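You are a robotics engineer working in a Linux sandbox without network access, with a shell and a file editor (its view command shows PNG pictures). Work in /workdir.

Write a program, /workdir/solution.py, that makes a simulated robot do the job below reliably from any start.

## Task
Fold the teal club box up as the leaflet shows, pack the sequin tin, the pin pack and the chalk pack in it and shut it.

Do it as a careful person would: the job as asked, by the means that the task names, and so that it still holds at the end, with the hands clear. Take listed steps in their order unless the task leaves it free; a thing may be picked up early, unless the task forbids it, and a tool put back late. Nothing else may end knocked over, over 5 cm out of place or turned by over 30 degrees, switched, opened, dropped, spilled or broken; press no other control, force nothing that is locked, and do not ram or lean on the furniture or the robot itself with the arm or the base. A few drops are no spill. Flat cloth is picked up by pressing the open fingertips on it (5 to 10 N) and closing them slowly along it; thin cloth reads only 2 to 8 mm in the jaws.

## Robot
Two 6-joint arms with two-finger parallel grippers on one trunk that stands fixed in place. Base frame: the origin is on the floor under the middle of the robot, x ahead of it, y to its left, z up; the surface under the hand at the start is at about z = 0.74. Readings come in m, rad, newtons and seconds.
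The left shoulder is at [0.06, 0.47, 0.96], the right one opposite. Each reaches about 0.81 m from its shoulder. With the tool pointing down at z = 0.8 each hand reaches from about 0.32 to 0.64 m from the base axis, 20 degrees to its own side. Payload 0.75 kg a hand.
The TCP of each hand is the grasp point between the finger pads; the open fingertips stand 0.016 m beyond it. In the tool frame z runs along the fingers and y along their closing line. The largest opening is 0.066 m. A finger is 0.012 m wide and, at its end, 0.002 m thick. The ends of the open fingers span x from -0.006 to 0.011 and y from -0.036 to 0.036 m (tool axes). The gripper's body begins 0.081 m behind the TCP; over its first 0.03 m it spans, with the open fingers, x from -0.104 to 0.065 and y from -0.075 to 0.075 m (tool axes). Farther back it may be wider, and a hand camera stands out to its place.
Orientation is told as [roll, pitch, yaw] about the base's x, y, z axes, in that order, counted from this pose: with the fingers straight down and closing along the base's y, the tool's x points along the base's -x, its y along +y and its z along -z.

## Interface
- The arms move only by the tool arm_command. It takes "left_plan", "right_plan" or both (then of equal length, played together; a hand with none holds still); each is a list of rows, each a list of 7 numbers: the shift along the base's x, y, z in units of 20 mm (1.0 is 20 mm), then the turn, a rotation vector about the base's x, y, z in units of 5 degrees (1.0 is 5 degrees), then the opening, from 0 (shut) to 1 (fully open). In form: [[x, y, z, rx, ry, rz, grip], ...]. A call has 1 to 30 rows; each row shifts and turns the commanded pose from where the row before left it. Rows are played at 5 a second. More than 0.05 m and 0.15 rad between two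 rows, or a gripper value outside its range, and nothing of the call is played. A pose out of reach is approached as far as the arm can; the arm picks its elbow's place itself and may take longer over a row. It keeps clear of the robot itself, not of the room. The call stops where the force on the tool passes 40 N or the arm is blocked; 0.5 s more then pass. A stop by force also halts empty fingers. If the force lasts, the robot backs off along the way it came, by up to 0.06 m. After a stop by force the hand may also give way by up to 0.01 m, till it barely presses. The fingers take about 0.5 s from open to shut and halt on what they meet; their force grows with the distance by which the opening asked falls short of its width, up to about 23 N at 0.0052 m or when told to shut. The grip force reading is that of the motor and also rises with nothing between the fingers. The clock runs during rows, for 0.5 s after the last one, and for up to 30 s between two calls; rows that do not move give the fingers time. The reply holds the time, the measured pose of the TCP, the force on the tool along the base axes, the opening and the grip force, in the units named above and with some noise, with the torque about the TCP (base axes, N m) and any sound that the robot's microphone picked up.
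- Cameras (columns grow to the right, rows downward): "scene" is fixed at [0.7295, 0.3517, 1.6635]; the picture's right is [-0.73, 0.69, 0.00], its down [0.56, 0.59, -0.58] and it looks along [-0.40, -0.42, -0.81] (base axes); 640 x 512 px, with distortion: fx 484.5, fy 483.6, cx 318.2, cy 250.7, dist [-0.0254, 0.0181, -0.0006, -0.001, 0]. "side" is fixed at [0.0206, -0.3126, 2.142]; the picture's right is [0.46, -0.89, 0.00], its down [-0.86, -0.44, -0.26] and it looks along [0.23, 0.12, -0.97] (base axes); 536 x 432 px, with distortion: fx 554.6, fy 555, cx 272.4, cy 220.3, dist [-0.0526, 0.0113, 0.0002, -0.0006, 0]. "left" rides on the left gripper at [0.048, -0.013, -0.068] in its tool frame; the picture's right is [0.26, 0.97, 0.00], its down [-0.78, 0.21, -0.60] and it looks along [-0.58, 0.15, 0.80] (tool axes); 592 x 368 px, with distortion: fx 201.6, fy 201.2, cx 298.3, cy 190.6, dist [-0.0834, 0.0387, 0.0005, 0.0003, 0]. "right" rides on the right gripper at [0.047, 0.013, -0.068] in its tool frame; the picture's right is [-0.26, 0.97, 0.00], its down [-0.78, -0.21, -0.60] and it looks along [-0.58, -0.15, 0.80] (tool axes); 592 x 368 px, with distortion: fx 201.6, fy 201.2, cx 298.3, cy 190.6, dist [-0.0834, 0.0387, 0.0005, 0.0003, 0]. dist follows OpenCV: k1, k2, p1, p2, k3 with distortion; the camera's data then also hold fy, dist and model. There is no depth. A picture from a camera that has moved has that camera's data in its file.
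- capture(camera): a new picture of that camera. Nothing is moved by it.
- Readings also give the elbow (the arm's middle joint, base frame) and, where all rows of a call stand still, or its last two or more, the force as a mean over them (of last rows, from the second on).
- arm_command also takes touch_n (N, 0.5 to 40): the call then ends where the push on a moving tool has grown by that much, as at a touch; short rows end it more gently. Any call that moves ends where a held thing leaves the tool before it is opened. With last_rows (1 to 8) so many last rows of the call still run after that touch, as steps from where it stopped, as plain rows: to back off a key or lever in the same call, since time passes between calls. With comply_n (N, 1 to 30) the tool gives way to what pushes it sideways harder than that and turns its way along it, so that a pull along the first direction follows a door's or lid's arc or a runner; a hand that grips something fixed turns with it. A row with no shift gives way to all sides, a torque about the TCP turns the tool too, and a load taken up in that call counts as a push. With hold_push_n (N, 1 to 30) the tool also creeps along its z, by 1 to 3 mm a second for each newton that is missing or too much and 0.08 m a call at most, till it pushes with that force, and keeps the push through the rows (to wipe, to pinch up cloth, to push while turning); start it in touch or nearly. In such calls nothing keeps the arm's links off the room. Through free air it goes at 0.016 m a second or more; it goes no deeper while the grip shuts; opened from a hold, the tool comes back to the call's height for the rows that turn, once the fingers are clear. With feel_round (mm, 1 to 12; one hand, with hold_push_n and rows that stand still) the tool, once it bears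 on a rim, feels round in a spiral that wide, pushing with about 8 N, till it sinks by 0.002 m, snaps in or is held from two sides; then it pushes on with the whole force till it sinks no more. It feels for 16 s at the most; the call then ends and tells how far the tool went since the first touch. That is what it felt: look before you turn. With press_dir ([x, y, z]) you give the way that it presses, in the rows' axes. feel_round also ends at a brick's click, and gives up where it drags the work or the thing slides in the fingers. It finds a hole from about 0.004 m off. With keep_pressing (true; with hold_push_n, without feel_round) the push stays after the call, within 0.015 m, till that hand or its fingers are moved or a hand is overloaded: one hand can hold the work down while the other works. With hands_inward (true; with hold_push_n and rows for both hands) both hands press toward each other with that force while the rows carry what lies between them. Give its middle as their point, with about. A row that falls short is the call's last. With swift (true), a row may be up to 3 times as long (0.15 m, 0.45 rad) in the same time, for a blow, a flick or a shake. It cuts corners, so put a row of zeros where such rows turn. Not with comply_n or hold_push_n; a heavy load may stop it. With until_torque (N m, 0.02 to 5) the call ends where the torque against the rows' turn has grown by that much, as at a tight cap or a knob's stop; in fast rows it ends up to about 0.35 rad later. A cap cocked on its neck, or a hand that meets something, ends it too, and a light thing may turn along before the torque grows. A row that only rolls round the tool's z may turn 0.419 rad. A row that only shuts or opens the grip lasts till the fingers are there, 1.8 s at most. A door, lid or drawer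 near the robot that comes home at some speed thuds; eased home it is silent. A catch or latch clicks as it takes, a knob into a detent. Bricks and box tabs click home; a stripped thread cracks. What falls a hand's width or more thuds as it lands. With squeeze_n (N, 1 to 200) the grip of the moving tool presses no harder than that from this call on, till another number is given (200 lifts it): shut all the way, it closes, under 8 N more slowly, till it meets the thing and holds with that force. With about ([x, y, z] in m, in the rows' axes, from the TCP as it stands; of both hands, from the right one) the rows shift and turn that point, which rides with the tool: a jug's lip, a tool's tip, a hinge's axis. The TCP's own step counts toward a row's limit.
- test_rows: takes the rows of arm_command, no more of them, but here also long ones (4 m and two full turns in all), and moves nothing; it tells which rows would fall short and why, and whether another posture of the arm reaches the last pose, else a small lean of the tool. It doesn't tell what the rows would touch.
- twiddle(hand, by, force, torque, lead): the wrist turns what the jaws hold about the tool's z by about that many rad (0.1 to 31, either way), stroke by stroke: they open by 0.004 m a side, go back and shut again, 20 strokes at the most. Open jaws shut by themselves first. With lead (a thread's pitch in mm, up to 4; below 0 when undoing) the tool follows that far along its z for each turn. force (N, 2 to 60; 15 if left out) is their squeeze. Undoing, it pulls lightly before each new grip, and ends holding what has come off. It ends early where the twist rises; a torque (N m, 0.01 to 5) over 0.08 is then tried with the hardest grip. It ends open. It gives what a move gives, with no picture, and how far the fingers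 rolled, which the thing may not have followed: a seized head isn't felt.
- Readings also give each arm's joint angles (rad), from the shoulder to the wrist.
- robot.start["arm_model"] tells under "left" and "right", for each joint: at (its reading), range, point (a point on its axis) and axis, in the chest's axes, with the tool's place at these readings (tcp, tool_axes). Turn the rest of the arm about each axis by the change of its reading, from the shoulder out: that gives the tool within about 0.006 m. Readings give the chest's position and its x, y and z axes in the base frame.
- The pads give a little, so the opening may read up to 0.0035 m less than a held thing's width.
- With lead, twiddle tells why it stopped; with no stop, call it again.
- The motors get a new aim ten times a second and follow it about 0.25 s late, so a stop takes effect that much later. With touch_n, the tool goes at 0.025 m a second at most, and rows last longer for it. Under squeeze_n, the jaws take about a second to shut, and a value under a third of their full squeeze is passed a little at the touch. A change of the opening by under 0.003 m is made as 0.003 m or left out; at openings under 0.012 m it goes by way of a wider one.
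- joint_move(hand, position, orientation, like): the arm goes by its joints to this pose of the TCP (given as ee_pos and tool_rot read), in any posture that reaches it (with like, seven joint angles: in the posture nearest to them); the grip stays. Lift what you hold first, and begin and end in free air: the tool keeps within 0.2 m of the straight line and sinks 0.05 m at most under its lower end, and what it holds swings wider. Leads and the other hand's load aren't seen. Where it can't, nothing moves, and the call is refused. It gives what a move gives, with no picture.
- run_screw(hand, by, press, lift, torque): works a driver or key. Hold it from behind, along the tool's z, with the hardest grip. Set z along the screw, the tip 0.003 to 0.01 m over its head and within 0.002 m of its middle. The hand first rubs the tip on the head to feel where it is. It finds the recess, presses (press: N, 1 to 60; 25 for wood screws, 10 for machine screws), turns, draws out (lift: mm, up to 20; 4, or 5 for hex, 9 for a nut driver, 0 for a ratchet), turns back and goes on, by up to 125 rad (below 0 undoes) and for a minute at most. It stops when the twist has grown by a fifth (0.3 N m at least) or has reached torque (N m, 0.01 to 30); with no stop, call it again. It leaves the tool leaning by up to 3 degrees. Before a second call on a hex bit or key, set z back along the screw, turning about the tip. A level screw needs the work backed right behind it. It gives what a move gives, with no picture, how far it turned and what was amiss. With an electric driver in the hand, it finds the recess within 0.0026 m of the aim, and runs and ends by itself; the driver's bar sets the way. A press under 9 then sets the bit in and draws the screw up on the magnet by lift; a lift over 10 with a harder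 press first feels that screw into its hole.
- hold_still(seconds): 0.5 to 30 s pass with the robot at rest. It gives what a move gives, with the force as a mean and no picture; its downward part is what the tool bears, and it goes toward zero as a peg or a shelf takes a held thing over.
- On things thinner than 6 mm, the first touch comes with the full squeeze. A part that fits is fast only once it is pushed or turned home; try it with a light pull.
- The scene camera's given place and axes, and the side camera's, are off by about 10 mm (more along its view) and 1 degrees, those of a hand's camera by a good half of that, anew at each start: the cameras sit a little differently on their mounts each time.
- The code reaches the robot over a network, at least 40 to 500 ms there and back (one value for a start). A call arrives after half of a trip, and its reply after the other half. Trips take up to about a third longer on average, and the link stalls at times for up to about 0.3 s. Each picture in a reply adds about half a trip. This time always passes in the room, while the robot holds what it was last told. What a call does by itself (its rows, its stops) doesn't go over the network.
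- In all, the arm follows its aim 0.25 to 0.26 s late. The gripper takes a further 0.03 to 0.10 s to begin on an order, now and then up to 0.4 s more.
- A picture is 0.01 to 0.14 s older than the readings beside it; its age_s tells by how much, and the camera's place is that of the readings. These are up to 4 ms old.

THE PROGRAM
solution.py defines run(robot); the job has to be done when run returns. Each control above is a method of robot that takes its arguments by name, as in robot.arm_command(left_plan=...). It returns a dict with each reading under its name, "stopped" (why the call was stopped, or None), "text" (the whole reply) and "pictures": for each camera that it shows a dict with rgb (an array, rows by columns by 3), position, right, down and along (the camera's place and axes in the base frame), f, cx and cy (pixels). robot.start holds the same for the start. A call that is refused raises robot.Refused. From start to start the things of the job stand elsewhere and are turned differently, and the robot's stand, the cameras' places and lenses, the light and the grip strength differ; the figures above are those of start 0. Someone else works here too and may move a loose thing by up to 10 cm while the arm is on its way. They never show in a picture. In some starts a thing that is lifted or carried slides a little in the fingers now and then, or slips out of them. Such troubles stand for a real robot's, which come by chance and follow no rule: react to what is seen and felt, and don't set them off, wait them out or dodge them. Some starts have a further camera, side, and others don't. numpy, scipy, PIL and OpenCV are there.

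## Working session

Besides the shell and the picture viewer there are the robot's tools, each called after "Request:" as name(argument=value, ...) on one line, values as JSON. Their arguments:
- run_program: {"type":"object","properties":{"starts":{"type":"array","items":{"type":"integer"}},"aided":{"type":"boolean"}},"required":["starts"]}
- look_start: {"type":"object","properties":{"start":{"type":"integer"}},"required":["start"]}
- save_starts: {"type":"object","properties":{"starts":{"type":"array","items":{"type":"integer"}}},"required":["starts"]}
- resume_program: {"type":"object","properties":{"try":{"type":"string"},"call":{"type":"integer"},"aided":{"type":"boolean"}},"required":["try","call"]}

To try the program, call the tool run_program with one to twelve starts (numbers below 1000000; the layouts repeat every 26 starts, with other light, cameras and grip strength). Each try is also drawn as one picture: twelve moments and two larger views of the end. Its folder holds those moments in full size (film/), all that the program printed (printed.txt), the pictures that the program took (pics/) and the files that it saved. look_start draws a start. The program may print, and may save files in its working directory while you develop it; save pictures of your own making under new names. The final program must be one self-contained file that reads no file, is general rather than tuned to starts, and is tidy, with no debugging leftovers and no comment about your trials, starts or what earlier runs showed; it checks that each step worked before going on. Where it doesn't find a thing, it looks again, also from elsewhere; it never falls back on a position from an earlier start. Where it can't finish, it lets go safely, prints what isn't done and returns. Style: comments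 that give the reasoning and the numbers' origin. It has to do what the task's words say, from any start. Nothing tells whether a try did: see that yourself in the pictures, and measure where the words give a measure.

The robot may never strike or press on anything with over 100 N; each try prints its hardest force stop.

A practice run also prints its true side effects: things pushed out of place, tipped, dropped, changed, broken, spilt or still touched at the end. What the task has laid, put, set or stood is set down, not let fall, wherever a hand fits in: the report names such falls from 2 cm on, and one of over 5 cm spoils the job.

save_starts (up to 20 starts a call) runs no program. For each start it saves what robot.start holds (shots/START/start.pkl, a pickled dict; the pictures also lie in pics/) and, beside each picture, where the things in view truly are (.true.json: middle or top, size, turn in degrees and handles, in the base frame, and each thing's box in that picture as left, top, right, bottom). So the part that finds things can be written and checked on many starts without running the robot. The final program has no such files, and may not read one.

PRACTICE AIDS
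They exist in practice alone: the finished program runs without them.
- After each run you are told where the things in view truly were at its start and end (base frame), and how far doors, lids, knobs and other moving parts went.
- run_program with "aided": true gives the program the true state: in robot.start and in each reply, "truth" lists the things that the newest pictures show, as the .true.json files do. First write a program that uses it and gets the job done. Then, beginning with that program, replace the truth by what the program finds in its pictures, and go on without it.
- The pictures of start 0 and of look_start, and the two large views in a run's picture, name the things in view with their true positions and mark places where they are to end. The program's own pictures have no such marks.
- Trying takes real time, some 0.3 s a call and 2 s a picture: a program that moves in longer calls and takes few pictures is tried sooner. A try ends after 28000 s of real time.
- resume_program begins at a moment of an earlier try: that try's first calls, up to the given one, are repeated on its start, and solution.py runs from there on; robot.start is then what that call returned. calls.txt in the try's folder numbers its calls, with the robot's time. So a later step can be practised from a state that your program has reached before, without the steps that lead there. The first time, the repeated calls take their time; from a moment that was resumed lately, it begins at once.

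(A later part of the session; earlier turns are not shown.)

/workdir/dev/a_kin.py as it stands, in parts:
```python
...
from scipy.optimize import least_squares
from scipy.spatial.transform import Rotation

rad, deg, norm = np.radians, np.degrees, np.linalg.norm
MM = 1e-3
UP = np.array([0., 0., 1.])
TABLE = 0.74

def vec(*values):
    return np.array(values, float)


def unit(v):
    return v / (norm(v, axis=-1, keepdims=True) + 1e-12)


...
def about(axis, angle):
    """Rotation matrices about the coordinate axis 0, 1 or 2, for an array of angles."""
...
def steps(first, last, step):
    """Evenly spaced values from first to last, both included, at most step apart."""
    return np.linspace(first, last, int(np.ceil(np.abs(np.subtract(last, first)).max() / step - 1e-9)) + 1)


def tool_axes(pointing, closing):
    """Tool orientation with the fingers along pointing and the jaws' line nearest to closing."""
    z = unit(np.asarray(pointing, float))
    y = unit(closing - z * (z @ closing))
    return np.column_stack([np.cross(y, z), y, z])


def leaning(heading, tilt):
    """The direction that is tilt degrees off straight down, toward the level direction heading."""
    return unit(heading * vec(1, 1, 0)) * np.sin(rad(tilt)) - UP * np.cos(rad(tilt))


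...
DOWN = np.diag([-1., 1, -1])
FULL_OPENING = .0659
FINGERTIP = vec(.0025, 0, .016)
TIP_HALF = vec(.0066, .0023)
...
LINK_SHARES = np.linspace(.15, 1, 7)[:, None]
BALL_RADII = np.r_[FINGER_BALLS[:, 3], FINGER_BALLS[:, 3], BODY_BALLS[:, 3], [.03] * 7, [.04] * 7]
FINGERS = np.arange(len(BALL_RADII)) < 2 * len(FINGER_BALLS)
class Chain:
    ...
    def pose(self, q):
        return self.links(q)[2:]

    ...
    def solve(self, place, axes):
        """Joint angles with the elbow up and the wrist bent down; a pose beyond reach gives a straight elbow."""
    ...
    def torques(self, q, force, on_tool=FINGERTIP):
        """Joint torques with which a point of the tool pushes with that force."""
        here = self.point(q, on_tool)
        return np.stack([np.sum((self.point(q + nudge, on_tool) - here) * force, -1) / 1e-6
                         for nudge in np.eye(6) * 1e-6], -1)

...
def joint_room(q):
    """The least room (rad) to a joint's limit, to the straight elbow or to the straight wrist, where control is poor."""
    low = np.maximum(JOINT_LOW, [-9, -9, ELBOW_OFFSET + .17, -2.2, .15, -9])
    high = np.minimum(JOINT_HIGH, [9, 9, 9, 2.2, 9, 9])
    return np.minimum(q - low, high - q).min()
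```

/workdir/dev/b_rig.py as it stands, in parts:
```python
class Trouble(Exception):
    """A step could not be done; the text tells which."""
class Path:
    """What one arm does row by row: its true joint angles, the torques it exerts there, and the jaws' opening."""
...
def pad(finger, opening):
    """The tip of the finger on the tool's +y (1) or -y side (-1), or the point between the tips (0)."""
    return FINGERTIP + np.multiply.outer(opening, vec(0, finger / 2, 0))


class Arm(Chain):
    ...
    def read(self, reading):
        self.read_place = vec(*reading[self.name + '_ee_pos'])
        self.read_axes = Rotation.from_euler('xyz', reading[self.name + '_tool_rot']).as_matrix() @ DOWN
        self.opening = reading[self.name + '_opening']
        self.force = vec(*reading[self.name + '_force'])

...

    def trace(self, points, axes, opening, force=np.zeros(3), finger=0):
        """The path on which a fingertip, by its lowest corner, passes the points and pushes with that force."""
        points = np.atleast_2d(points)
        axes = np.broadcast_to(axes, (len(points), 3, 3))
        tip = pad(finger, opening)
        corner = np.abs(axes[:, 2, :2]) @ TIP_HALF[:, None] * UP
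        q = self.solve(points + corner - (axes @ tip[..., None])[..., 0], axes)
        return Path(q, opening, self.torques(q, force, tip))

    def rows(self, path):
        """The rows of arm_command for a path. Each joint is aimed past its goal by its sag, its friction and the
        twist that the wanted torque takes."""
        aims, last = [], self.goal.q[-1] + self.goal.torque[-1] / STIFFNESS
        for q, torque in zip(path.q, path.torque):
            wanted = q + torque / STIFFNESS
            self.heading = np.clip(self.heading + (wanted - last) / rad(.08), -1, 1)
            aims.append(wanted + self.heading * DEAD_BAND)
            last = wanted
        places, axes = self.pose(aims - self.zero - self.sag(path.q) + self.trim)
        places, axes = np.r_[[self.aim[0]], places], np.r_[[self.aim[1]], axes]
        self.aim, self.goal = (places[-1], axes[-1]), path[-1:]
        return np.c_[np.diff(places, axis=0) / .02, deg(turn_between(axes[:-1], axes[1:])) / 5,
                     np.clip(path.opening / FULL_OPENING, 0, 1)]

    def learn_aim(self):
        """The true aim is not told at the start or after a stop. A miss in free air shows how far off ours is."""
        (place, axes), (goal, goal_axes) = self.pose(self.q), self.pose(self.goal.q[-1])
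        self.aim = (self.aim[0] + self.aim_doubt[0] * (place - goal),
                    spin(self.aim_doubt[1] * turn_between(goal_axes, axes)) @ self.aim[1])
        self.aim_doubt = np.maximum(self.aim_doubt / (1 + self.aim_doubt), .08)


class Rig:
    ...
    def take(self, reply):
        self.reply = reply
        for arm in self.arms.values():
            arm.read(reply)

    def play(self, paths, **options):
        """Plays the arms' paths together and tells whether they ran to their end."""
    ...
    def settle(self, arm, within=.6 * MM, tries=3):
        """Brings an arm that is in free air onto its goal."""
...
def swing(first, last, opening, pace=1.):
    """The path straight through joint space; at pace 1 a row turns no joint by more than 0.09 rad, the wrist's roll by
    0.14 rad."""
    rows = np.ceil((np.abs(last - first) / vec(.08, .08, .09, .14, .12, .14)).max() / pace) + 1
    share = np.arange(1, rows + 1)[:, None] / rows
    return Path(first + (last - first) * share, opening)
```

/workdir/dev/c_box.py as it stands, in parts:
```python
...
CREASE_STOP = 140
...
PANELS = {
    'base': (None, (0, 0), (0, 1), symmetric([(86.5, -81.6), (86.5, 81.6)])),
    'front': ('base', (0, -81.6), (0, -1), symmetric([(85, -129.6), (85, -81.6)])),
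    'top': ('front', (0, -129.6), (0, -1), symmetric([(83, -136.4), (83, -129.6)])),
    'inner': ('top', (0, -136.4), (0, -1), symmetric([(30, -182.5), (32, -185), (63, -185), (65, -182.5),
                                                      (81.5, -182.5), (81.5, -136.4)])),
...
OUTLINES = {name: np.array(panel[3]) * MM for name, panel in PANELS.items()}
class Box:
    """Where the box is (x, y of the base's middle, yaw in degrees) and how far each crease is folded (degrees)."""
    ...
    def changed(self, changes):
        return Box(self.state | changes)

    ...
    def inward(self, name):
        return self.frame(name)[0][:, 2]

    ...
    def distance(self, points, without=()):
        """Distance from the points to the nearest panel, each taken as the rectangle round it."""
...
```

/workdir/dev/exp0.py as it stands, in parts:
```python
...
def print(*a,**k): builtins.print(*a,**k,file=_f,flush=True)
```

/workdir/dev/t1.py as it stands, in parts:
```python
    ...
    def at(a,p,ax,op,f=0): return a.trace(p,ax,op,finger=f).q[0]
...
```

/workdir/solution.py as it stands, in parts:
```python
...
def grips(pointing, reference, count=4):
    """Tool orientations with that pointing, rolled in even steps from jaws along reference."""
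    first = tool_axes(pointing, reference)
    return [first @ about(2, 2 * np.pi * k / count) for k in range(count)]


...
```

```bash
cd /workdir
cd dev; mv t1.py t2.py t3.py t4.py t_lib.py old/ 
python3 - <<'EOF'
s=open('a_kin.py').read()
s=s.replace("    return np.minimum(q - low, high - q).min()","    return np.minimum(q - low, high - q).min(-1)")
s=s.replace("UP = np.array([0., 0., 1.])\n","UP, ZERO = np.array([0., 0., 1.]), np.zeros(3)\n")
s=s.replace("from scipy.spatial.transform","from scipy.spatial.distance import cdist\nfrom scipy.spatial.transform")
s=s.replace('''    z = unit(np.asarray(pointing, float))
    y = unit(closing - z * (z @ closing))
    return np.column_stack([np.cross(y, z), y, z])
''','''    z = unit(pointing)
    y = unit(closing - z * (z @ closing))
    return np.column_stack([np.cross(y, z), y, z])


def level(azimuth):
    return vec(np.cos(rad(azimuth)), np.sin(rad(azimuth)), 0)
''')
open('a_kin.py','w').write(s)
s=open('b_rig.py').read()
a=s.index("    def trace("); b=s.index("    def rows(")
s=s[:a]+'''    def postures(self, points, axes, opening, finger=0):
        """Joint angles at which a fingertip has its lowest corner at the points."""
        corner = np.abs(axes[..., 2, :2]) @ TIP_HALF[:, None] * UP
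        return self.solve(points + corner - (axes @ pad(finger, opening)[..., None])[..., 0], axes)

    def trace(self, points, axes, opening, force=ZERO, finger=0):
        """The path on which a fingertip passes the points and pushes with that force."""
        points = np.atleast_2d(points)
        q = self.postures(points, np.broadcast_to(axes, (len(points), 3, 3)), opening, finger)
        return Path(q, opening, self.torques(q, force, pad(finger, opening)))

    def tip(self, finger=0):
        """Where a fingertip's lowest corner is now."""
        return self.point(self.q, pad(finger, self.opening)) - np.abs(self.pose(self.q)[1][2, :2]) @ TIP_HALF * UP

'''+s[b:]
s=s.replace("    return FINGERTIP + np.multiply.outer(opening, vec(0, finger / 2, 0))","    return FINGERTIP + np.multiply.outer(np.multiply(finger, opening), vec(0, .5, 0))")
open('b_rig.py','w').write(s)
EOF
cat > e_plan.py <<'EOF'


# ---------------------------------------------------------------- planning the moves

PLATE_FRONT, PLATE_TOP = .185, .835
UPPER_ARM_BALLS = np.arange(len(BALL_RADII)) >= len(BALL_RADII) - len(LINK_SHARES)


def room_gap(balls):
    """Each ball's distance from the table, the robot's plate and the leaflet's stand."""
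    x, y, z = np.moveaxis(balls, -1, 0)
    table = np.where(FINGERS, 1, z - TABLE)
    plate = np.where(UPPER_ARM_BALLS, 1, np.hypot(np.maximum(x - PLATE_FRONT, 0), np.maximum(z - PLATE_TOP, 0)))
    leaflet = np.maximum((.60 - x) * .87 + (z - TABLE) * .5, np.abs(y + .12) - .30)
    return np.minimum(np.minimum(table, plate), leaflet) - BALL_RADII


def arm_gap(postures, swept):
    """For each of an arm's postures, given as balls, the least distance from all that the other arm sweeps."""
    radii = np.resize(BALL_RADII, swept.size // 3)
    gaps = (cdist(postures.reshape(-1, 3), swept.reshape(-1, 3)) - radii).min(1)
    return (gaps.reshape(postures.shape[:-1]) - BALL_RADII).min(-1)


class Way:
    """Row by row: where a fingertip is, its push, the jaws' opening, and the box as it should then stand."""

    def __init__(self, box, point, opening=0., force=ZERO):
        self.boxes, self.points, self.openings, self.forces = [box], [point], [opening], [force]

    def to(self, point=None, force=None, opening=None, box=None, step=.012, rows=1):
        """Goes on evenly to these values, in so many rows at least; what isn't given stays."""
        if point is not None:
            rows = max(rows, int(np.ceil(norm(point - self.points[-1]) / step)))
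        for values, last in (self.points, point), (self.forces, force), (self.openings, opening):
            values.extend(np.linspace(values[-1], values[-1] if last is None else last, rows + 1)[1:])
        self.boxes.extend([box or self.boxes[-1]] * rows)
        return self

    def by(self, shift, **others):
        return self.to(self.points[-1] + shift, **others)

    def onward(self):
        """A new way that begins where this one ends."""
        return Way(self.boxes[-1], self.points[-1], self.openings[-1], self.forces[-1])

    def samples(self):
        """The ends and a row for about every 25 mm."""
        gone = np.r_[0, np.cumsum(norm(np.diff(self.points, axis=0), axis=1))]
        rows = {*np.unique(gone // .025, return_index=True)[1], len(gone) - 1}
        return [(self.boxes[row], self.points[row], self.openings[row]) for row in rows]


class Grip:
    """How a hand follows its ways: the tool's axes, and which fingertip leads (see pad). The merit ranks the choices."""

    def __init__(self, arm, axes, finger=0, merit=0.):
        self.arm, self.axes, self.finger, self.merit = arm, axes, finger, merit
        self.ways, self.swept = [], None

    def path(self, way, shift=ZERO):
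        return self.arm.trace(np.array(way.points) + shift, self.axes, np.array(way.openings), np.array(way.forces),
                              self.finger)


def pad_grips(arm, outward, tilt, leans=(0, -8, 8, -16, 16, -24, 24)):
    """Grips whose outer finger has its pad toward -outward, tilted to reach under, and leaning sideways for reach."""
    along = np.cross(UP, outward)
    return [Grip(arm, tool_axes(leaning(-outward, tilt) + along * np.tan(rad(lean)), outward * finger), finger,
                 -abs(lean) * .015) for lean in leans for finger in (1, -1)]


def tip_grips(arm, point, tilts, wanted=0):
    """Grips for the shut fingers' tip at any roll, leaning more or less away from the shoulder."""
    away = deg(np.arctan2(*(point - arm.shoulder)[1::-1]))
    return [Grip(arm, tool_axes(leaning(level(away + turn), tilt), level(away + turn + 90)) @ about(2, rad(roll)), 0,
                 -abs(tilt - wanted) * .008)
            for tilt in tilts for turn in (range(-75, 76, 25) if tilt else [0]) for roll in range(0, 360, 45)]


def rated(grips, ways, things, bare=FINGERS):
    """Those grips of one arm that can follow the ways. Ample room adds 1 to the merit, the least allowed adds 0.
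    The balls marked as bare may touch the box."""
    arm = grips[0].arm
    axes, fingers = np.array([g.axes for g in grips]), np.array([g.finger for g in grips])
    ease, swept = np.ones(len(grips)), []
    for box, point, opening in (sample for way in ways for sample in way.samples()):
        q = arm.postures(point, axes, opening, fingers)
        balls = arm.balls(q, opening)
        gap = np.minimum(room_gap(balls) - .004, np.where(bare, 1, box.distance(balls) - BALL_RADII - .002))
        ease = np.min([ease, joint_room(q) / .25, gap.min(-1) / .02, thing_gap(balls, things).min(-1) / .01], axis=0)
        swept.append(balls)
    for grip, room, balls in zip(grips, ease, np.swapaxes(swept, 0, 1)):
        grip.ways, grip.swept, grip.merit = ways, balls, grip.merit + room
    return [grip for grip, room in zip(grips, ease) if room > 0]


def thing_gap(balls, things):
    gap = np.ones(balls.shape[:-1])
    for thing in things:
        gap = np.minimum(gap, thing.distance(balls) - BALL_RADII)
    return gap


def best_pair(workers, holders, fit=lambda worker, holder: 0):
    """The working and the holding grip that have most merit together and keep clear of each other."""
    best, found = -np.inf, None
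    holders = sorted(holders, key=lambda grip: -grip.merit)
    for worker in sorted(workers, key=lambda grip: -grip.merit):
        merits = [(worker.merit + holder.merit + fit(worker, holder), holder) for holder in holders
                  if holder.arm is not worker.arm]
        merits.sort(key=lambda entry: -entry[0])
        for first in range(0, len(merits), 100):
            batch = [(merit, holder) for merit, holder in merits[first:first + 100] if merit > best]
            if not batch:
                break
            gaps = arm_gap(np.array([holder.swept[-1] for _, holder in batch]), worker.swept)
            for (merit, holder), gap in zip(batch, gaps):
                merit += min(0, (gap - .04) / .02)
                if gap > .012 and merit > best:
                    best, found = merit, (worker, holder)
    log('pair', len(workers), len(holders), round(best, 2), *([found[0].arm.name, round(found[0].merit, 2), round(found[1].merit, 2), arm_gap(found[1].swept[-1], found[0].swept) * 1000] if found else []))
    return found
EOF
cat > f_hands.py <<'EOF'


# ---------------------------------------------------------------- the hands at work

HOLD = 22           # N on the card: the table's friction then takes most of the other hand's push
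TORQUE = 1.35       # N m that a crease takes for each metre of its length, measured on the lid's flap


class Hands(Rig):
    """Both arms with what is known of the things on the table."""

    def __init__(self, robot):
        super().__init__(robot)
        self.box = None
        self.items = {}
        self.holds = {}     # for a hand that presses on the box: its grip

    def obstacles(self):
        return list(self.items.values())

    def clearance(self, arm, path):
        """Row by row, how far a path keeps from everything else."""
        balls, other = arm.balls(path.q, path.opening), self.other(arm)
        gaps = [room_gap(balls), thing_gap(balls, self.obstacles()), balls[..., 2] - TABLE - BALL_RADII]
        if self.box:
            gaps.append(self.box.distance(balls) - BALL_RADII)
        return np.minimum(np.min(gaps, axis=(0, 2)), arm_gap(balls, other.balls(other.q, other.opening)) - .01)

    def home(self, arm):
        """High and to the hand's own side, out of the other hand's and the cameras' way."""
        return arm.postures(vec(.33, -.40, .93) * arm.mirror, DOWN, 0)

    def route(self, arm, goal, opening):
        """The shortest of some ways round that keeps 25 mm from everything, or else as far as its two ends do."""
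        def raised(q, rise, back):
            place, axes = arm.pose(q)
            return arm.solve(place + UP * rise + unit((arm.shoulder - place) * vec(1, 1, 0)) * back, axes)

        start, home = arm.goal.q[-1], self.home(arm)
        detours = [[[]] + [[via] for via in (raised(q, rise, back) for rise in (.04, .09, .16) for back in (0, .06))
                           if joint_room(via) > 0] for q in (start, goal)]
        routes = [[start, *out, *middle, *back, goal] for out in detours[0] for back in detours[1] for middle in ([], [home])]
        paths = sorted((sum((swing(a, b, opening) for a, b in zip(r[1:], r[2:])), swing(r[0], r[1], opening))
                        for r in routes), key=len)
        wanted = min(.025, self.clearance(arm, Path([start, goal], opening)).min() - .002)
        gaps = []
        for path in paths:
            gaps.append(self.clearance(arm, path).min())
            if gaps[-1] >= wanted:
                return path
        if max(gaps) < min(.004, wanted):
            raise Trouble(f'the {arm.name} arm has no free way')
        return paths[np.argmax(gaps)]

    def go(self, arm, goal, opening):
        """Takes an arm through free air to a posture."""
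        arm.trim = np.zeros(6)
        for _ in range(3):
            if self.play({arm: self.route(arm, goal, opening)}):
                return arm.learn_aim()
        raise Trouble(f'the {arm.name} arm was stopped on its way')

    def park(self, *arms):
        for arm in arms or self.arms.values():
            self.let_go(arm)
            if np.abs(arm.goal.q[-1] - self.home(arm)).max() > .01:
                self.go(arm, self.home(arm), arm.goal.opening[-1])

    def approach(self, grip):
        """Brings the hand to the start of its first way; the other hand makes room if it has to."""
        first, other = grip.path(grip.ways[0])[:1], self.other(grip.arm)
        if other not in self.holds and arm_gap(other.balls(other.q, other.opening), grip.swept) < .05:
            self.park(other)
        self.go(grip.arm, first.q[0], first.opening[0])

    def follow(self, grip, way, shift=ZERO):
        """Follows a way and returns how far from its end the fingertip is left."""
        if not self.play({grip.arm: grip.path(way, shift)[1:]}):
            raise Trouble(f'the {grip.arm.name} hand was stopped')
        return grip.arm.tip(grip.finger) - way.points[-1] - shift

    def holding_grips(self, spots, arms=None):
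        """All grips with which a hand can press on one of the spots (panel, x, y) of the box."""
        found = []
        for arm in arms or self.arms.values():
            for spot in spots:
                point = self.box.at(*spot, 1.5)
                way = Way(self.box, point + UP * .07).to(point + UP * .004, step=.015)
                found += rated(tip_grips(arm, point, (15, 28, 40, 50), 15), [way], self.obstacles(), BALL_RADII < .008)
        return found

    def hold(self, grip, force=HOLD):
        self.let_go(grip.arm)
        self.approach(grip)
        down = grip.ways[0].onward().by(-UP * .004).to(force=-UP * force, rows=3)
        self.play({grip.arm: grip.path(grip.ways[0]) + grip.path(down)})
        self.holds[grip.arm] = grip
        say(self, 'hold', grip.arm)

    def let_go(self, arm):
        grip = self.holds.pop(arm, None)
        if grip:
            self.follow(grip, Way(self.box, arm.tip()).by(UP * .002, rows=2).by(UP * .066, step=.02))
EOF
cat > g_fold.py <<'EOF'


# ---------------------------------------------------------------- folding

def crease_force(box, crease, point):
    """The push square to the card with which a fingertip at that point keeps a crease turning."""
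    parent, spot, away, _ = PANELS[crease]
    length = np.ptp(OUTLINES[crease] @ vec(-away[1], away[0]))
    axis = np.cross(box.away(crease), box.inward(crease))
    lever = np.cross(axis, point - box.at(parent, *spot))
    return lever * TORQUE * length / (lever @ lever)


def prying_ways(box, crease, edge, top, push):
    """A flat panel leaves no gap for a finger. So the fingertip pushes against its cut edge and lifts it by friction."""
    foot, out = box.at(*edge, -1.5), box.away(crease)
    down = Way(box, foot + out * .008 + UP * .06, FULL_OPENING).by(-UP * .055)
    touch = down.onward().by(-UP * .005, force=-UP * 2, rows=2).to(foot, step=.003).to(force=-out * push - UP, rows=4)
    lift = touch.onward()
    for angle in steps(0, top, top / 14):
        bent = box.changed({crease: angle})
        point = bent.at(*edge, -1.5)
        lift.to(point, crease_force(bent, crease, point) * min(1, .6 + angle / 10) - bent.away(crease) * push, box=bent)
    lift.to(rows=3)
    off = lift.onward().by(bent.away(crease) * .008, force=ZERO, rows=3)
    return [down, touch, lift, off.to(foot + out * .008 + UP * (point - foot)[2])]


def sweeping_way(box, crease, edge, top, tilt):
    """The pad goes under a raised edge and carries it round; past upright the fingertip presses on the card's face."""
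    rest, out = box.state[crease], box.changed({crease: 0}).away(crease)
    rim, down = box.at(*edge, -1.5), leaning(-out, tilt)
    under = min(rim[2] - TABLE - MM, .014)
    way = Way(box, rim + out * .01 + UP * .015, FULL_OPENING).to(rim + out * .008 + down * under, step=.008)
    way.to(rim + down * under, step=.003)
    for angle in steps(rest, top, 4.5 * .048 / norm(rim - box.at(crease, *PANELS[crease][1]))):
        bent = box.changed({crease: angle})
        rim = bent.at(*edge, -1.5)
        point = rim + (down if angle < 90 - tilt else -bent.away(crease)) * np.interp(angle, [50, 80], [under, .014])
        turning = crease_force(bent, crease, rim if angle < 90 - tilt else point)
        way.to(point, turning - bent.away(crease) * norm(turning) * np.interp(angle, [20, 60], [1.5, 0]), box=bent)
    return way


def easing_way(way, rest, crease):
    """Back along a sweep till the crease is at rest, so that the panel doesn't snap back, and then up."""
    back = way.onward()
    for box, point in list(zip(way.boxes, way.points))[::-3]:
        if box.state[crease] > rest - 25:
            back.to(point, ZERO, box=box, step=.02)
    return back.by(UP * .04, step=.02)


class Folder(Hands):

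    def plan_fold(self, crease, edges, spots, top, pried):
        box, tilt = self.box, 8
        out, workers = box.changed({crease: 0}).away(crease), []
        for edge in edges:
            sweep = sweeping_way(box.changed({crease: pried * .36}), crease, edge, top, tilt)
            ways = prying_ways(box, crease, edge, pried, 13) + [sweep, easing_way(sweep, top * .6, crease)]
            for arm in self.arms.values():
                workers += rated(pad_grips(arm, out, tilt), ways, self.obstacles())

        def fit(worker, holder):
            # A hold that is out of line with the push lets the blank turn.
            across = abs(np.cross(worker.ways[0].points[-1] - holder.ways[0].points[-1], out)[2])
            return -(across / .06) ** 2
        return best_pair(workers, self.holding_grips(spots), fit)

    def fold_up(self, crease, edges, spots, top=CREASE_STOP, pried=40):
        worker, holder = self.plan_fold(crease, edges, spots, top, pried)
        down, touch, lift, off, sweep, ease = worker.ways
        self.let_go(worker.arm)
        self.hold(holder)
        self.approach(worker)
        self.follow(worker, down)
        self.settle(worker.arm)
        self.look()
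        say(self, 'down', worker, [crease])
        shift = self.follow(worker, touch)
        say(self, 'touch', worker, [crease])
        shift[2] = 0
        self.follow(worker, lift, shift)
        say(self, 'lift', worker, [crease])
        self.follow(worker, off, shift)
        say(self, 'off', worker, [crease])
        path = worker.path(sweep, shift)
        for k in range(0, len(path), 6):
            self.play({worker.arm: path[k:k + 6]})
            say(self, 'sweep %d' % sweep.boxes[min(k + 5, len(path) - 1)].state[crease], worker, [crease])
        for k in range(3):
            self.take(self.robot.hold_still(seconds=2))
            say(self, 'dwell', worker, [crease])
        self.follow(worker, ease, shift)
        say(self, 'eased', worker, [crease])
        self.park(worker.arm)
        self.look()

    def fold_side(self, side):
        sign = 1 if side == 'right' else -1
        self.fold_up(side + ' side', [(side + ' side', 134.5 * sign, y) for y in (-60, -30, 0, 30, 60)],
                     [('base', x * sign, y) for x in (-45, -10) for y in (-50, -25, 0, 25, 50)])
EOF
cat > x_dbg.py <<'EOF'
import builtins, pickle, time, os, sys
_f = open('out.txt', 'w')
np.set_printoptions(precision=1, suppress=True, linewidth=220)
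def log(*a, **k): builtins.print(*[round(float(x), 2) if isinstance(x, float) else x for x in a], **k, file=_f, flush=True)
def odd(r): return [l[:200] for l in r['text'].split('\n') if not l.startswith(('left_', 'right_', 'chest', 'time', 'left joints', 'right joints'))] or ''
NAMES = {n: n for n in PANELS if n != 'base'} | {'front': 'front wall', 'top': 'wall top', 'inner': 'inner wall', 'back': 'back wall', 'flap': 'lid flap', 'left wing': 'left lid wing', 'right wing': 'right lid wing'}
TRUTH = {}
def truth(r):
    TRUTH.update({t['name'].replace('teal club box ', ''): t for t in r.get('truth') or []}); return TRUTH
def true_box(r):
    T = truth(r)
    if 'teal club box' not in T: return None
    b = T['teal club box']; now = {t['name'].replace('teal club box ', '') for t in r.get('truth') or []}
    st = {n: T[m]['now'] for n, m in NAMES.items() if m in T} | {'x': b['centre'][0], 'y': b['centre'][1], 'yaw': b['yaw']}
    use = [n for n in NAMES if NAMES[n] in now and PANELS[n][0] == 'base']
    if use:
        def res(x):
            B = Box(st | dict(zip(('x', 'y', 'yaw'), x)))
            return np.concatenate([(B.at(n, *PANELS[n][1]) - T[NAMES[n]]['pivot'])[:2] for n in use] + [x[:2] - b['centre'][:2], [(x[2] - b['yaw']) * .001]])
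        st |= dict(zip(('x', 'y', 'yaw'), least_squares(res, [st['x'], st['y'], st['yaw']], x_scale=[.001, .001, 1]).x))
    return Box(st)
def say(rig, tag, arm, names=(), last=[None]):
    finger = getattr(arm, 'finger', 0); arm = getattr(arm, 'arm', arm)
    T = truth(rig.reply); B = true_box(rig.reply) or rig.box; g = arm.goal; tip = pad(finger, g.opening[-1]); loc = lambda p: (p - B.middle) @ B.axes * 1000 + [0, 0, 1.5]
    c = lambda v: ' '.join('%.1f' % x for x in v); now = vec(B.state['x'] * 1000, B.state['y'] * 1000, B.state['yaw'], T.get('teal club box', {}).get('tilt', 0))
    moved = last[0] is None or np.abs(now - last[0]).max() > 1.4
    if moved: last[0] = now
    log(tag, '%.0fs' % rig.reply['time_s'], arm.name[0], 'tip', c(loc(arm.tip(finger))), '| miss', c(loc(arm.point(arm.q, pad(finger, arm.opening))) - loc(arm.point(g.q[-1], tip))), '| F', ' '.join('%.0f' % x for x in arm.force @ B.axes), '|', c([B.state[n] for n in names]), *(['| box', c(now)] if moved else []), *odd(rig.reply))
class Counted:
    def __init__(self, robot, n=0): self._r, self.n, self.start, self.Refused = robot, n, robot.start, robot.Refused
    def __getattr__(self, k):
        f = getattr(self._r, k)
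        def call(**a): self.n += 1; return f(**a)
        return call
class _P(pickle.Pickler):
    def persistent_id(self, o):
        if isinstance(o, type) and globals().get(o.__name__) is o and o.__module__ == __name__: return o.__name__
        if isinstance(o, Counted): return 'robot'
class _U(pickle.Unpickler):
    def persistent_load(self, k): return self.robot if k == 'robot' else globals()[k]
def mark(job, name):
    reply, job.reply = job.reply, None
    with open(name + '.ckpt', 'wb') as f: _P(f).dump((job.robot.n, TRUTH, job))
    job.reply = reply; log('=== mark', name, 'call', job.robot.n, '%.0fs' % reply['time_s'])
def restore(robot, run, name):
    u = _U(open('/workdir/runs/%s/%s.ckpt' % (run, name), 'rb')); u.robot = Counted(robot); u.robot.n, T, job = u.load(); TRUTH.update(T); job.take(robot.start); return job
EOF
cat > t5.py <<'EOF'
class Job(Folder):
    def look(self):
        r = self.robot.capture(camera='side'); self.box = true_box(r)
        log('box', ' '.join('%s %.0f' % (k, v) for k, v in self.box.state.items() if k in PANELS and abs(v) > 1))
def run(robot):
    job = Job(Counted(robot)); L, R = job.arms['left'], job.arms['right']; truth(robot.start)
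    L.zero=rad([.1,-.1,.1,-1.3,1.1,3.8]); R.zero=rad([-1.1,-.3,.3,3,-.1,-.5])
    for a in (L,R): a.goal=Path(a.q,FULL_OPENING)
    job.park(); job.look(); mark(job,'parked')
    job.fold_side('right'); mark(job,'side1')
    job.fold_side('left'); mark(job,'side2')
EOF
cat > o_map.py <<'EOF'
import sys,pickle,time
src=''.join(open('/workdir/dev/'+f).read() for f in 'a_kin.py b_rig.py c_box.py e_plan.py f_hands.py g_fold.py x_dbg.py'.split())
exec(src)
def log(*a): LAST[:]=a
LAST=[]
class Rb: start=pickle.load(open('/workdir/shots/23/pics/../start.pkl','rb'))
job=Folder(Rb)
if __name__=='__main__':
  for side in('right','left'):
    sign=1 if side=='right' else -1
    for x,y,yaw in [(.392,-.147,-6),(.40,-.14,0),(.40,-.1,0),(.40,-.14,-15),(.40,-.1,-15),(.40,-.1,-30),(.40,-.05,-30),(.42,-.1,-30)]:
        job.box=Box(dict(x=x,y=y,yaw=yaw)|({'right side':84} if side=='left' else {})); t=time.time()
        p=job.plan_fold(side+' side',[(side + ' side', 134.5 * sign, y) for y in (-60, -30, 0, 30, 60)],[('base', x * sign, y) for x in (-45, -10) for y in (-50, -25, 0, 25, 50)],140,40)
        loc=lambda g:(g.ways[0].points[-1]-job.box.middle)@job.box.axes*1000
        print(side,x,y,yaw,[round(v,2) if isinstance(v,float) else v for v in LAST],*([loc(p[0]),loc(p[1])] if p else []),'%.1fs'%(time.time()-t))
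EOF
cd /tmp && python3 /workdir/dev/o_map.py
```

```text
right 0.392 -0.147 -6 ['pair', 50, 2166, np.float64(1.48), 'right', np.float64(0.94), np.float64(0.71), np.float64(41.22)] [142.5   0.    3.5] [-45.   25.    5.5] 1.5s
right 0.4 -0.14 0 ['pair', 45, 2226, np.float64(1.33), 'right', np.float64(0.64), np.float64(0.8), np.float64(46.49)] [142.5  30.    3.5] [-45.   50.    5.5] 1.4s
right 0.4 -0.1 0 ['pair', 30, 2723, np.float64(1.44), 'right', np.float64(0.76), np.float64(0.69), np.float64(40.19)] [142.5 -30.    3.5] [-45.  -25.    5.5] 1.4s
right 0.4 -0.14 -15 ['pair', 50, 2300, np.float64(1.43), 'right', np.float64(1.0), np.float64(0.43), np.float64(40.49)] [142.5  -0.    3.5] [-45.   -0.    5.5] 1.5s
right 0.4 -0.1 -15 ['pair', 40, 2809, np.float64(1.46), 'right', np.float64(1.0), np.float64(0.61), np.float64(37.5)] [142.5 -60.    3.5] [-45.  -50.    5.5] 1.8s
right 0.4 -0.1 -30 ['pair', 50, 2925, np.float64(1.53), 'right', np.float64(1.0), np.float64(0.64), np.float64(37.89)] [142.5   0.    3.5] [-45.   -0.    5.5] 2.3s
right 0.4 -0.05 -30 ['pair', 40, 3509, np.float64(1.55), 'right', np.float64(1.0), np.float64(0.64), np.float64(38.69)] [142.5 -60.    3.5] [-45.  -50.    5.5] 2.8s
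right 0.42 -0.1 -30 ['pair', 50, 2842, np.float64(1.46), 'right', np.float64(1.0), np.float64(0.71), np.float64(35.72)] [142.5 -60.    3.5] [-45.  -50.    5.5] 2.0s
left 0.392 -0.147 -6 ['pair', 58, 1860, np.float64(0.62), 'left', np.float64(0.31), np.float64(0.64), np.float64(47.92)] [-142.5   60.     3.5] [45.  25.   5.5] 2.5s
left 0.4 -0.14 0 ['pair', 82, 1997, np.float64(0.55), 'left', np.float64(0.14), np.float64(0.67), np.float64(40.92)] [-142.5   30.     3.5] [45.   0.   5.5] 3.5s
left 0.4 -0.1 0 ['pair', 90, 2347, np.float64(0.53), 'left', np.float64(0.14), np.float64(0.65), np.float64(41.89)] [-142.5   30.     3.5] [45.   0.   5.5] 6.4s
left 0.4 -0.14 -15 ['pair', 69, 1794, np.float64(0.94), 'left', np.float64(0.64), np.float64(0.64), np.float64(41.26)] [-142.5   60.     3.5] [45.  25.   5.5] 2.3s
left 0.4 -0.1 -15 ['pair', 71, 2162, np.float64(1.11), 'left', np.float64(0.62), np.float64(0.66), np.float64(40.77)] [-142.5   -0.     3.5] [ 45.  -25.    5.5] 4.1s
left 0.4 -0.1 -30 ['pair', 59, 2002, np.float64(0.92), 'left', np.float64(0.76), np.float64(0.64), np.float64(37.3)] [-142.5   60.     3.5] [10.  25.   5.5] 4.3s
left 0.4 -0.05 -30 ['pair', 79, 2588, np.float64(0.91), 'left', np.float64(0.76), np.float64(0.64), np.float64(36.94)] [-142.5   60.     3.5] [10.  25.   5.5] 10.1s
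left 0.42 -0.1 -30 ['pair', 52, 1932, np.float64(0.76), 'left', np.float64(0.55), np.float64(0.61), np.float64(38.84)] [-142.5   60.     3.5] [10.  25.   5.5] 4.4s
```

```bash
cd /workdir/dev; cat > b.sh <<'EOF'
#!/bin/sh
cd /workdir/dev; cat a_kin.py b_rig.py c_box.py e_plan.py f_hands.py g_fold.py x_dbg.py "$@" > ../solution.py; python3 -m pyflakes ../solution.py 2>/dev/null | head; python3 -m py_compile ../solution.py
EOF
chmod +x b.sh; ./b.sh t5.py
```

```text
(no output)
```

Request:
run_program(starts=[23], aided=true)

```text
start 23: the program ran to its end; ended at 130 s after 55 calls; force stops 0; side effects: club box is still touched; picture: runs/018_start23/film.png
truly, at the start (base frame, m): teal club box middle [0.392, -0.147, 0.741], turned -6.0 degrees; sequin tin middle [0.557, -0.383, 0.75], turned -59.0 degrees; teal club box inside top [0.392, -0.145, 0.743], turned -6.0 degrees; pin pack middle [0.311, -0.419, 0.75], turned -86.0 degrees; chalk pack middle [0.303, 0.243, 0.749], turned -34.0 degrees; teal club box left lid wing middle [0.313, 0.071, 0.741], turned to 0.0 degrees (shut 90.0, open 0.0); teal club box left back ear middle [0.293, -0.031, 0.741], turned to 0.0 degrees (shut 90.0, open 0.0); teal club box lid middle [0.413, 0.058, 0.741], turned to 0.0 degrees (shut 90.0, open 0.0); teal club box back wall middle [0.403, -0.042, 0.741], turned to -0.0 degrees (shut 90.0, open 0.0); teal club box inner wall middle [0.376, -0.306, 0.741], turned to 0.0 degrees (shut 90.0, open 0.0); teal club box left side middle [0.282, -0.136, 0.741], turned to 0.0 degrees (shut 90.0, open 0.0); teal club box lid flap middle [0.423, 0.154, 0.741], turned to 0.0 degrees (shut 90.0, open 0.0); teal club box wall top middle [0.378,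 -0.28, 0.741], turned to -0.0 degrees (shut 90.0, open 0.0); teal club box front wall middle [0.381, -0.252, 0.741], turned to -0.0 degrees (shut 90.0, open 0.0); teal club box right front ear middle [0.491, -0.265, 0.741], turned to -0.0 degrees (shut 90.0, open 0.0); teal club box right lid wing middle [0.513, 0.051, 0.741], turned to 0.0 degrees (shut 90.0, open 0.0)
truly, at the end (base frame, m): teal club box middle [0.392, -0.15, 0.741], turned -9.0 degrees; sequin tin middle [0.557, -0.383, 0.75], turned -59.0 degrees; teal club box inside top [0.392, -0.148, 0.743], turned -9.0 degrees; pin pack middle [0.311, -0.419, 0.75], turned -86.0 degrees; chalk pack middle [0.303, 0.243, 0.749], turned -34.0 degrees; teal club box right side middle [0.481, -0.165, 0.765], turned to 80.7 degrees (shut 90.0, open 0.0); teal club box back wall middle [0.409, -0.046, 0.742], turned to 0.0 degrees (shut 90.0, open 0.0); teal club box right back ear middle [0.499, -0.061, 0.765], turned to -0.9 degrees (shut 90.0, open 0.0); teal club box front wall middle [0.375, -0.255, 0.742], turned to 0.1 degrees (shut 90.0, open 0.0); teal club box right front ear middle [0.464, -0.271, 0.765], turned to -0.9 degrees (shut 90.0, open 0.0); teal club box wall top middle [0.37, -0.282, 0.742], turned to -0.0 degrees (shut 90.0, open 0.0); teal club box left side middle [0.283, -0.132, 0.742], turned to 0.0 degrees (shut 90.0, open 0.0); teal club box inner wall middle [0.366, -0.308, 0.742], turned to -0.0 degrees (shut 90.0, open 0.0); teal club box left back ear middle [0.3, -0.028, 0.742], turned to 0.0 degrees (shut 90.0, open 0.0); teal club box left front ear middle [0.265, -0.238, 0.742], turned to -0.0 degrees (shut 90.0, open 0.0); teal club box lid middle [0.426, 0.053, 0.742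], turned to -0.0 degrees (shut 90.0, open 0.0)
truly, parts that move: teal club box left lid wing turns from 90 (shut) to 0 (open) degrees: 0 at the start, 0 to 0 on the way, 0 at the end; teal club box left back ear turns from 90 (shut) to 0 (open) degrees: 0 at the start, 0 to 0 on the way, 0 at the end; teal club box lid turns from 90 (shut) to 0 (open) degrees: 0 at the start, 0 to 0 on the way, -0 at the end; teal club box back wall turns from 90 (shut) to 0 (open) degrees: -0 at the start, -0 to -0 on the way, 0 at the end; teal club box inner wall turns from 90 (shut) to 0 (open) degrees: 0 at the start, 0 to 0 on the way, -0 at the end; teal club box left side turns from 90 (shut) to 0 (open) degrees: 0 at the start, 0 to 0.3 on the way, 0 at the end; teal club box lid flap turns from 90 (shut) to 0 (open) degrees: 0 at the start, 0 to 0 on the way, 0 at the end; teal club box wall top turns from 90 (shut) to 0 (open) degrees: -0 at the start, -0 to -0 on the way, -0 at the end
```

```bash
cd /workdir; cat runs/018_start23/out.txt
```

```text
box 
=== mark parked call 3 6s
pair 50 2167 1.47 right 0.94 0.71 41.22
hold 15s l tip -48.6 23.8 2.6 | miss -3.9 -1.2 -0.4 | F 3 -6 20 |  | box 391.8 -147.0 -6.0 0.0
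box 
down 24s r tip 143.0 -2.2 3.2 | miss -0.1 -1.3 -1.8 | F 2 2 -1 | 0.0
touch 27s r tip 134.9 -2.8 0.0 | miss -0.6 -2.1 0.1 | F 19 3 6 | 0.0
lift 31s r tip 125.4 -2.6 28.9 | miss -3.7 -5.2 -2.2 | F 15 2 4 | 37.0 | box 386.4 -148.0 -7.3 0.0
off 33s r tip 146.2 2.1 29.9 | miss -1.4 -1.0 -1.3 | F -3 -3 0 | 14.2
sweep 14 35s r tip 144.7 2.2 -0.2 | miss 2.4 -0.8 -1.3 | F 5 3 -0 | 14.2
sweep 27 37s r tip 127.8 4.6 10.0 | miss -5.4 1.8 -1.6 | F 8 4 -2 | 26.9
sweep 54 39s r tip 115.2 4.2 26.2 | miss -3.7 1.9 -2.3 | F 6 5 -3 | 51.8
sweep 81 41s r tip 95.3 4.3 35.9 | miss -2.8 2.4 1.1 | F 8 4 0 | 80.0
sweep 108 43s r tip 74.0 4.6 34.2 | miss -8.2 3.1 0.1 | F 4 2 3 | 114.0
sweep 135 45s r tip 62.9 4.6 27.3 | miss -5.5 3.5 0.9 | F 5 3 4 | 135.0
sweep 140 46s r tip 62.5 4.7 26.6 | miss -4.0 3.6 2.1 | F 5 2 5 | 136.1
dwell 48s r tip 62.3 4.7 26.4 | miss -4.2 3.6 1.9 | F 6 2 4 | 136.5
dwell 51s r tip 62.3 4.7 26.4 | miss -4.3 3.5 1.9 | F 6 2 3 | 136.6
dwell 54s r tip 62.2 4.5 26.4 | miss -4.4 3.4 1.9 | F 6 3 2 | 136.7
eased 57s r tip 116.0 -0.3 65.6 | miss 0.2 -2.6 -4.5 | F -1 1 -1 | 80.8
box right side 81
=== mark side1 call 27 60s
pair 39 1878 0.49 left 0.17 0.66 48.31
hold 78s r tip 43.5 24.3 1.3 | miss -1.3 -0.7 -1.7 | F -3 -3 29 | 
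box right side 81
down 87s l tip -141.9 61.0 4.0 | miss 0.8 1.1 -1.0 | F -1 1 1 | 0.0
touch 90s l tip -85.2 79.9 8.8 | miss 57.8 23.6 9.1 | F 0 2 0 | 0.3 | box 392.4 -150.2 -9.4 0.0
lift 95s l tip -22.7 115.0 29.4 | miss 52.1 34.8 -1.7 | F -3 2 0 | 0.3
off 96s l tip -90.8 80.8 30.1 | miss 1.8 1.0 -1.1 | F 2 -3 -2 | 0.3
sweep 14 98s l tip -89.6 79.1 3.2 | miss -2.3 -0.9 2.1 | F -4 3 4 | 0.0
sweep 22 101s l tip -43.0 98.7 13.6 | miss 37.0 18.4 6.0 | F -1 -1 -2 | 0.0
sweep 39 103s l tip -47.4 93.0 23.1 | miss 25.7 12.5 3.2 | F -1 1 -1 | 0.0
sweep 56 105s l tip -44.3 87.5 35.8 | miss 18.6 6.6 6.9 | F -2 2 0 | 0.0
sweep 73 106s l tip -30.6 90.8 39.3 | miss 19.7 9.6 5.7 | F -4 3 1 | 0.0
sweep 89 108s l tip -9.7 99.0 40.0 | miss 28.6 17.3 4.7 | F -3 3 1 | 0.0
sweep 106 110s l tip -2.9 98.9 36.3 | miss 25.6 16.9 1.9 | F -4 3 1 | 0.0
sweep 123 112s l tip 2.6 100.4 28.1 | miss 21.9 18.1 -2.6 | F -3 2 1 | 0.0
sweep 140 114s l tip 4.2 99.5 17.7 | miss 15.8 17.0 -6.8 | F -4 3 0 | 0.0
dwell 117s l tip 4.6 99.4 17.9 | miss 16.2 16.8 -6.6 | F -4 2 0 | 0.0
dwell 120s l tip 4.7 99.3 17.8 | miss 16.3 16.8 -6.7 | F -2 2 1 | 0.0
dwell 123s l tip 5.1 99.2 17.7 | miss 16.7 16.6 -6.8 | F -2 2 1 | 0.0
eased 126s l tip -56.0 82.7 68.2 | miss 0.9 1.6 -3.7 | F -0 -1 -2 | 0.0
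box right side 81
=== mark side2 call 55 130s
```

```bash
cd /workdir/dev; python3 - <<'EOF'
s=open('g_fold.py').read()
s=s.replace("touch = down.onward().by(-UP * .005, force=-UP * 2, rows=2).to(foot, step=.003).to(force=-out * push - UP, rows=4)",
"touch = down.onward().by(-UP * .005, force=-UP * 4, rows=2).to(foot, step=.003).to(force=-out * push - UP * 4, rows=4)\n    touch.to(force=-out * push, rows=2)")
s=s.replace("""        shift = self.follow(worker, touch)
        say(self, 'touch', worker, [crease])
""","""        log('axes', worker.axes[:, 2] @ self.box.axes * 100, deg(worker.arm.q))
        path = worker.path(touch)
        for k in range(1, len(path), 2):
            self.play({worker.arm: path[k:k + 2]})
            say(self, 'touch', worker, [crease])
        shift = worker.arm.tip(worker.finger) - touch.points[-1]
        if norm(shift) > .012: raise Trouble('slid')
""")
s=s.replace("""        for k in range(0, len(path), 6):
            self.play({worker.arm: path[k:k + 6]})
            say(self, 'sweep %d' % sweep.boxes[min(k + 5, len(path) - 1)].state[crease], worker, [crease])
        for k in range(3):
            self.take(self.robot.hold_still(seconds=2))
            say(self, 'dwell', worker, [crease])
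""","""        self.follow(worker, sweep, shift)
        self.take(self.robot.hold_still(seconds=2))
        say(self, 'dwell', worker, [crease])
""")
s=s.replace("top=CREASE_STOP, pried","top=CREASE_STOP + 8, pried")
open('g_fold.py','w').write(s)
EOF
cat > t_job.py <<'EOF'
class Job(Folder):
    def look(self):
        r = self.robot.capture(camera='side'); self.box = true_box(r)
        log('box %.0f %.0f %.1f |' % (self.box.state['x'] * 1e3, self.box.state['y'] * 1e3, self.box.state['yaw']), ' '.join('%s %.0f' % (k, v) for k, v in self.box.state.items() if k in PANELS and abs(v) > 1.5))
def fresh(robot):
    job = Job(Counted(robot)); L, R = job.arms['left'], job.arms['right']; truth(robot.start)
    L.zero=rad([.1,-.1,.1,-1.3,1.1,3.8]); R.zero=rad([-1.1,-.3,.3,3,-.1,-.5])
    for a in (L,R): a.goal=Path(a.q,FULL_OPENING)
    job.park(); job.look(); return job
def run(robot):
    try: main(robot)
    except Trouble as e: log('TROUBLE', e)
EOF
cat > t5.py <<'EOF'
def main(robot):
    job = restore(robot,'018_start23','side1')
    job.fold_side('left'); mark(job,'side2')
EOF
./b.sh t_job.py t5.py
```

```text
(no output)
```

Request:
resume_program(try="018_start23", call=27, aided=true)

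```text
start 23: the program ran to its end; ended at 95 s after 16 calls; force stops 0; side effects: club box is still touched; picture: runs/019_start23/film.png
truly, at the start (base frame, m): teal club box middle [0.392, -0.147, 0.741], turned -6.0 degrees; sequin tin middle [0.557, -0.383, 0.75], turned -59.0 degrees; teal club box inside top [0.392, -0.145, 0.743], turned -6.0 degrees; pin pack middle [0.311, -0.419, 0.75], turned -86.0 degrees; chalk pack middle [0.303, 0.243, 0.749], turned -34.0 degrees; teal club box left lid wing middle [0.313, 0.071, 0.741], turned to 0.0 degrees (shut 90.0, open 0.0); teal club box left back ear middle [0.293, -0.031, 0.741], turned to 0.0 degrees (shut 90.0, open 0.0); teal club box lid middle [0.413, 0.058, 0.741], turned to 0.0 degrees (shut 90.0, open 0.0); teal club box back wall middle [0.403, -0.042, 0.741], turned to -0.0 degrees (shut 90.0, open 0.0); teal club box inner wall middle [0.376, -0.306, 0.741], turned to 0.0 degrees (shut 90.0, open 0.0); teal club box left side middle [0.282, -0.136, 0.741], turned to 0.0 degrees (shut 90.0, open 0.0); teal club box lid flap middle [0.423, 0.154, 0.741], turned to 0.0 degrees (shut 90.0, open 0.0); teal club box wall top middle [0.378, -0.28, 0.741], turned to -0.0 degrees (shut 90.0, open 0.0); teal club box front wall middle [0.381, -0.252, 0.741], turned to -0.0 degrees (shut 90.0, open 0.0); teal club box right front ear middle [0.491, -0.265, 0.741], turned to -0.0 degrees (shut 90.0, open 0.0); teal club box right lid wing middle [0.513, 0.051, 0.741], turned to 0.0 degrees (shut 90.0, open 0.0)
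truly, at the end (base frame, m): teal club box middle [0.397, -0.151, 0.741], turned -12.0 degrees; sequin tin middle [0.557, -0.383, 0.75], turned -59.0 degrees; teal club box inside top [0.397, -0.149, 0.743], turned -12.0 degrees; pin pack middle [0.311, -0.419, 0.75], turned -86.0 degrees; chalk pack middle [0.303, 0.243, 0.749], turned -34.0 degrees; teal club box right side middle [0.485, -0.17, 0.765], turned to 80.6 degrees (shut 90.0, open 0.0); teal club box left back ear middle [0.311, -0.025, 0.742], turned to 0.0 degrees (shut 90.0, open 0.0); teal club box back wall middle [0.419, -0.048, 0.742], turned to 0.0 degrees (shut 90.0, open 0.0); teal club box right back ear middle [0.508, -0.067, 0.765], turned to -1.0 degrees (shut 90.0, open 0.0); teal club box left side middle [0.289, -0.128, 0.742], turned to 0.1 degrees (shut 90.0, open 0.0); teal club box front wall middle [0.375, -0.254, 0.742], turned to 0.1 degrees (shut 90.0, open 0.0); teal club box left lid wing middle [0.342, 0.075, 0.742], turned to 0.0 degrees (shut 90.0, open 0.0); teal club box lid middle [0.44, 0.051, 0.742], turned to -0.0 degrees (shut 90.0, open 0.0); teal club box right front ear middle [0.463, -0.275, 0.765], turned to -0.9 degrees (shut 90.0, open 0.0); teal club box wall top middle [0.369, -0.281, 0.742], turned to -0.0 degrees (shut 90.0, open 0.0); teal club box inner wall middle [0.363, -0.308, 0.742], turned to -0.0 degrees (shut 90.0, open 0.0)
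truly, parts that move: teal club box left lid wing turns from 90 (shut) to 0 (open) degrees: 0 at the start, 0 to 0 on the way, 0 at the end; teal club box left back ear turns from 90 (shut) to 0 (open) degrees: 0 at the start, 0 to 0 on the way, 0 at the end; teal club box lid turns from 90 (shut) to 0 (open) degrees: 0 at the start, -0.1 to 0 on the way, -0 at the end; teal club box back wall turns from 90 (shut) to 0 (open) degrees: -0 at the start, -0 to -0 on the way, 0 at the end; teal club box inner wall turns from 90 (shut) to 0 (open) degrees: 0 at the start, 0 to 0 on the way, -0 at the end; teal club box left side turns from 90 (shut) to 0 (open) degrees: 0 at the start, 0 to 1 on the way, 0.1 at the end; teal club box lid flap turns from 90 (shut) to 0 (open) degrees: 0 at the start, 0 to 0 on the way, 0 at the end; teal club box wall top turns from 90 (shut) to 0 (open) degrees: -0 at the start, -0 to -0 on the way, -0 at the end
```

```bash
cd /workdir; cat runs/019_start23/out.txt; tail -3 runs/019_start23/calls.txt
```

```text
pair 39 1878 0.49 left 0.17 0.66 47.93
hold 78s r tip 43.7 23.3 1.5 | miss -1.1 -1.7 -1.5 | F -4 -4 28 |  | box 386.4 -148.0 -7.3 0.0
box 386 -148 -7.3 | right side 81
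down 87s l tip -142.7 59.6 3.4 | miss -0.0 -0.3 -1.6 | F 2 -2 -1 | 0.0
axes [ 12.7 -40.7 -90.5] [ 65.   46.   81.2  13.2  29.  139. ]
touch 89s l tip -143.7 61.1 0.1 | miss -1.0 1.2 0.1 | F -1 2 9 | 0.0
touch 90s l tip -143.8 61.2 0.2 | miss -6.4 1.2 0.1 | F -4 7 9 | 0.0
touch 91s l tip -135.0 62.4 0.1 | miss 0.5 3.1 0.1 | F -7 3 2 | -0.0
touch 93s l tip -134.7 62.8 1.0 | miss 3.8 3.0 1.0 | F -12 2 -0 | 0.7 | box 389.4 -149.6 -7.9 0.0
touch 94s l tip -134.5 56.2 2.9 | miss 14.0 5.9 3.0 | F -13 2 0 | 1.0 | box 395.6 -150.8 -11.7 0.0
touch 95s l tip -84.1 82.4 8.3 | miss 65.9 32.9 8.6 | F 2 1 -1 | 0.1
TROUBLE slid
41 92.6 s arm_command
42 93.8 s arm_command
43 94.7 s arm_command
```

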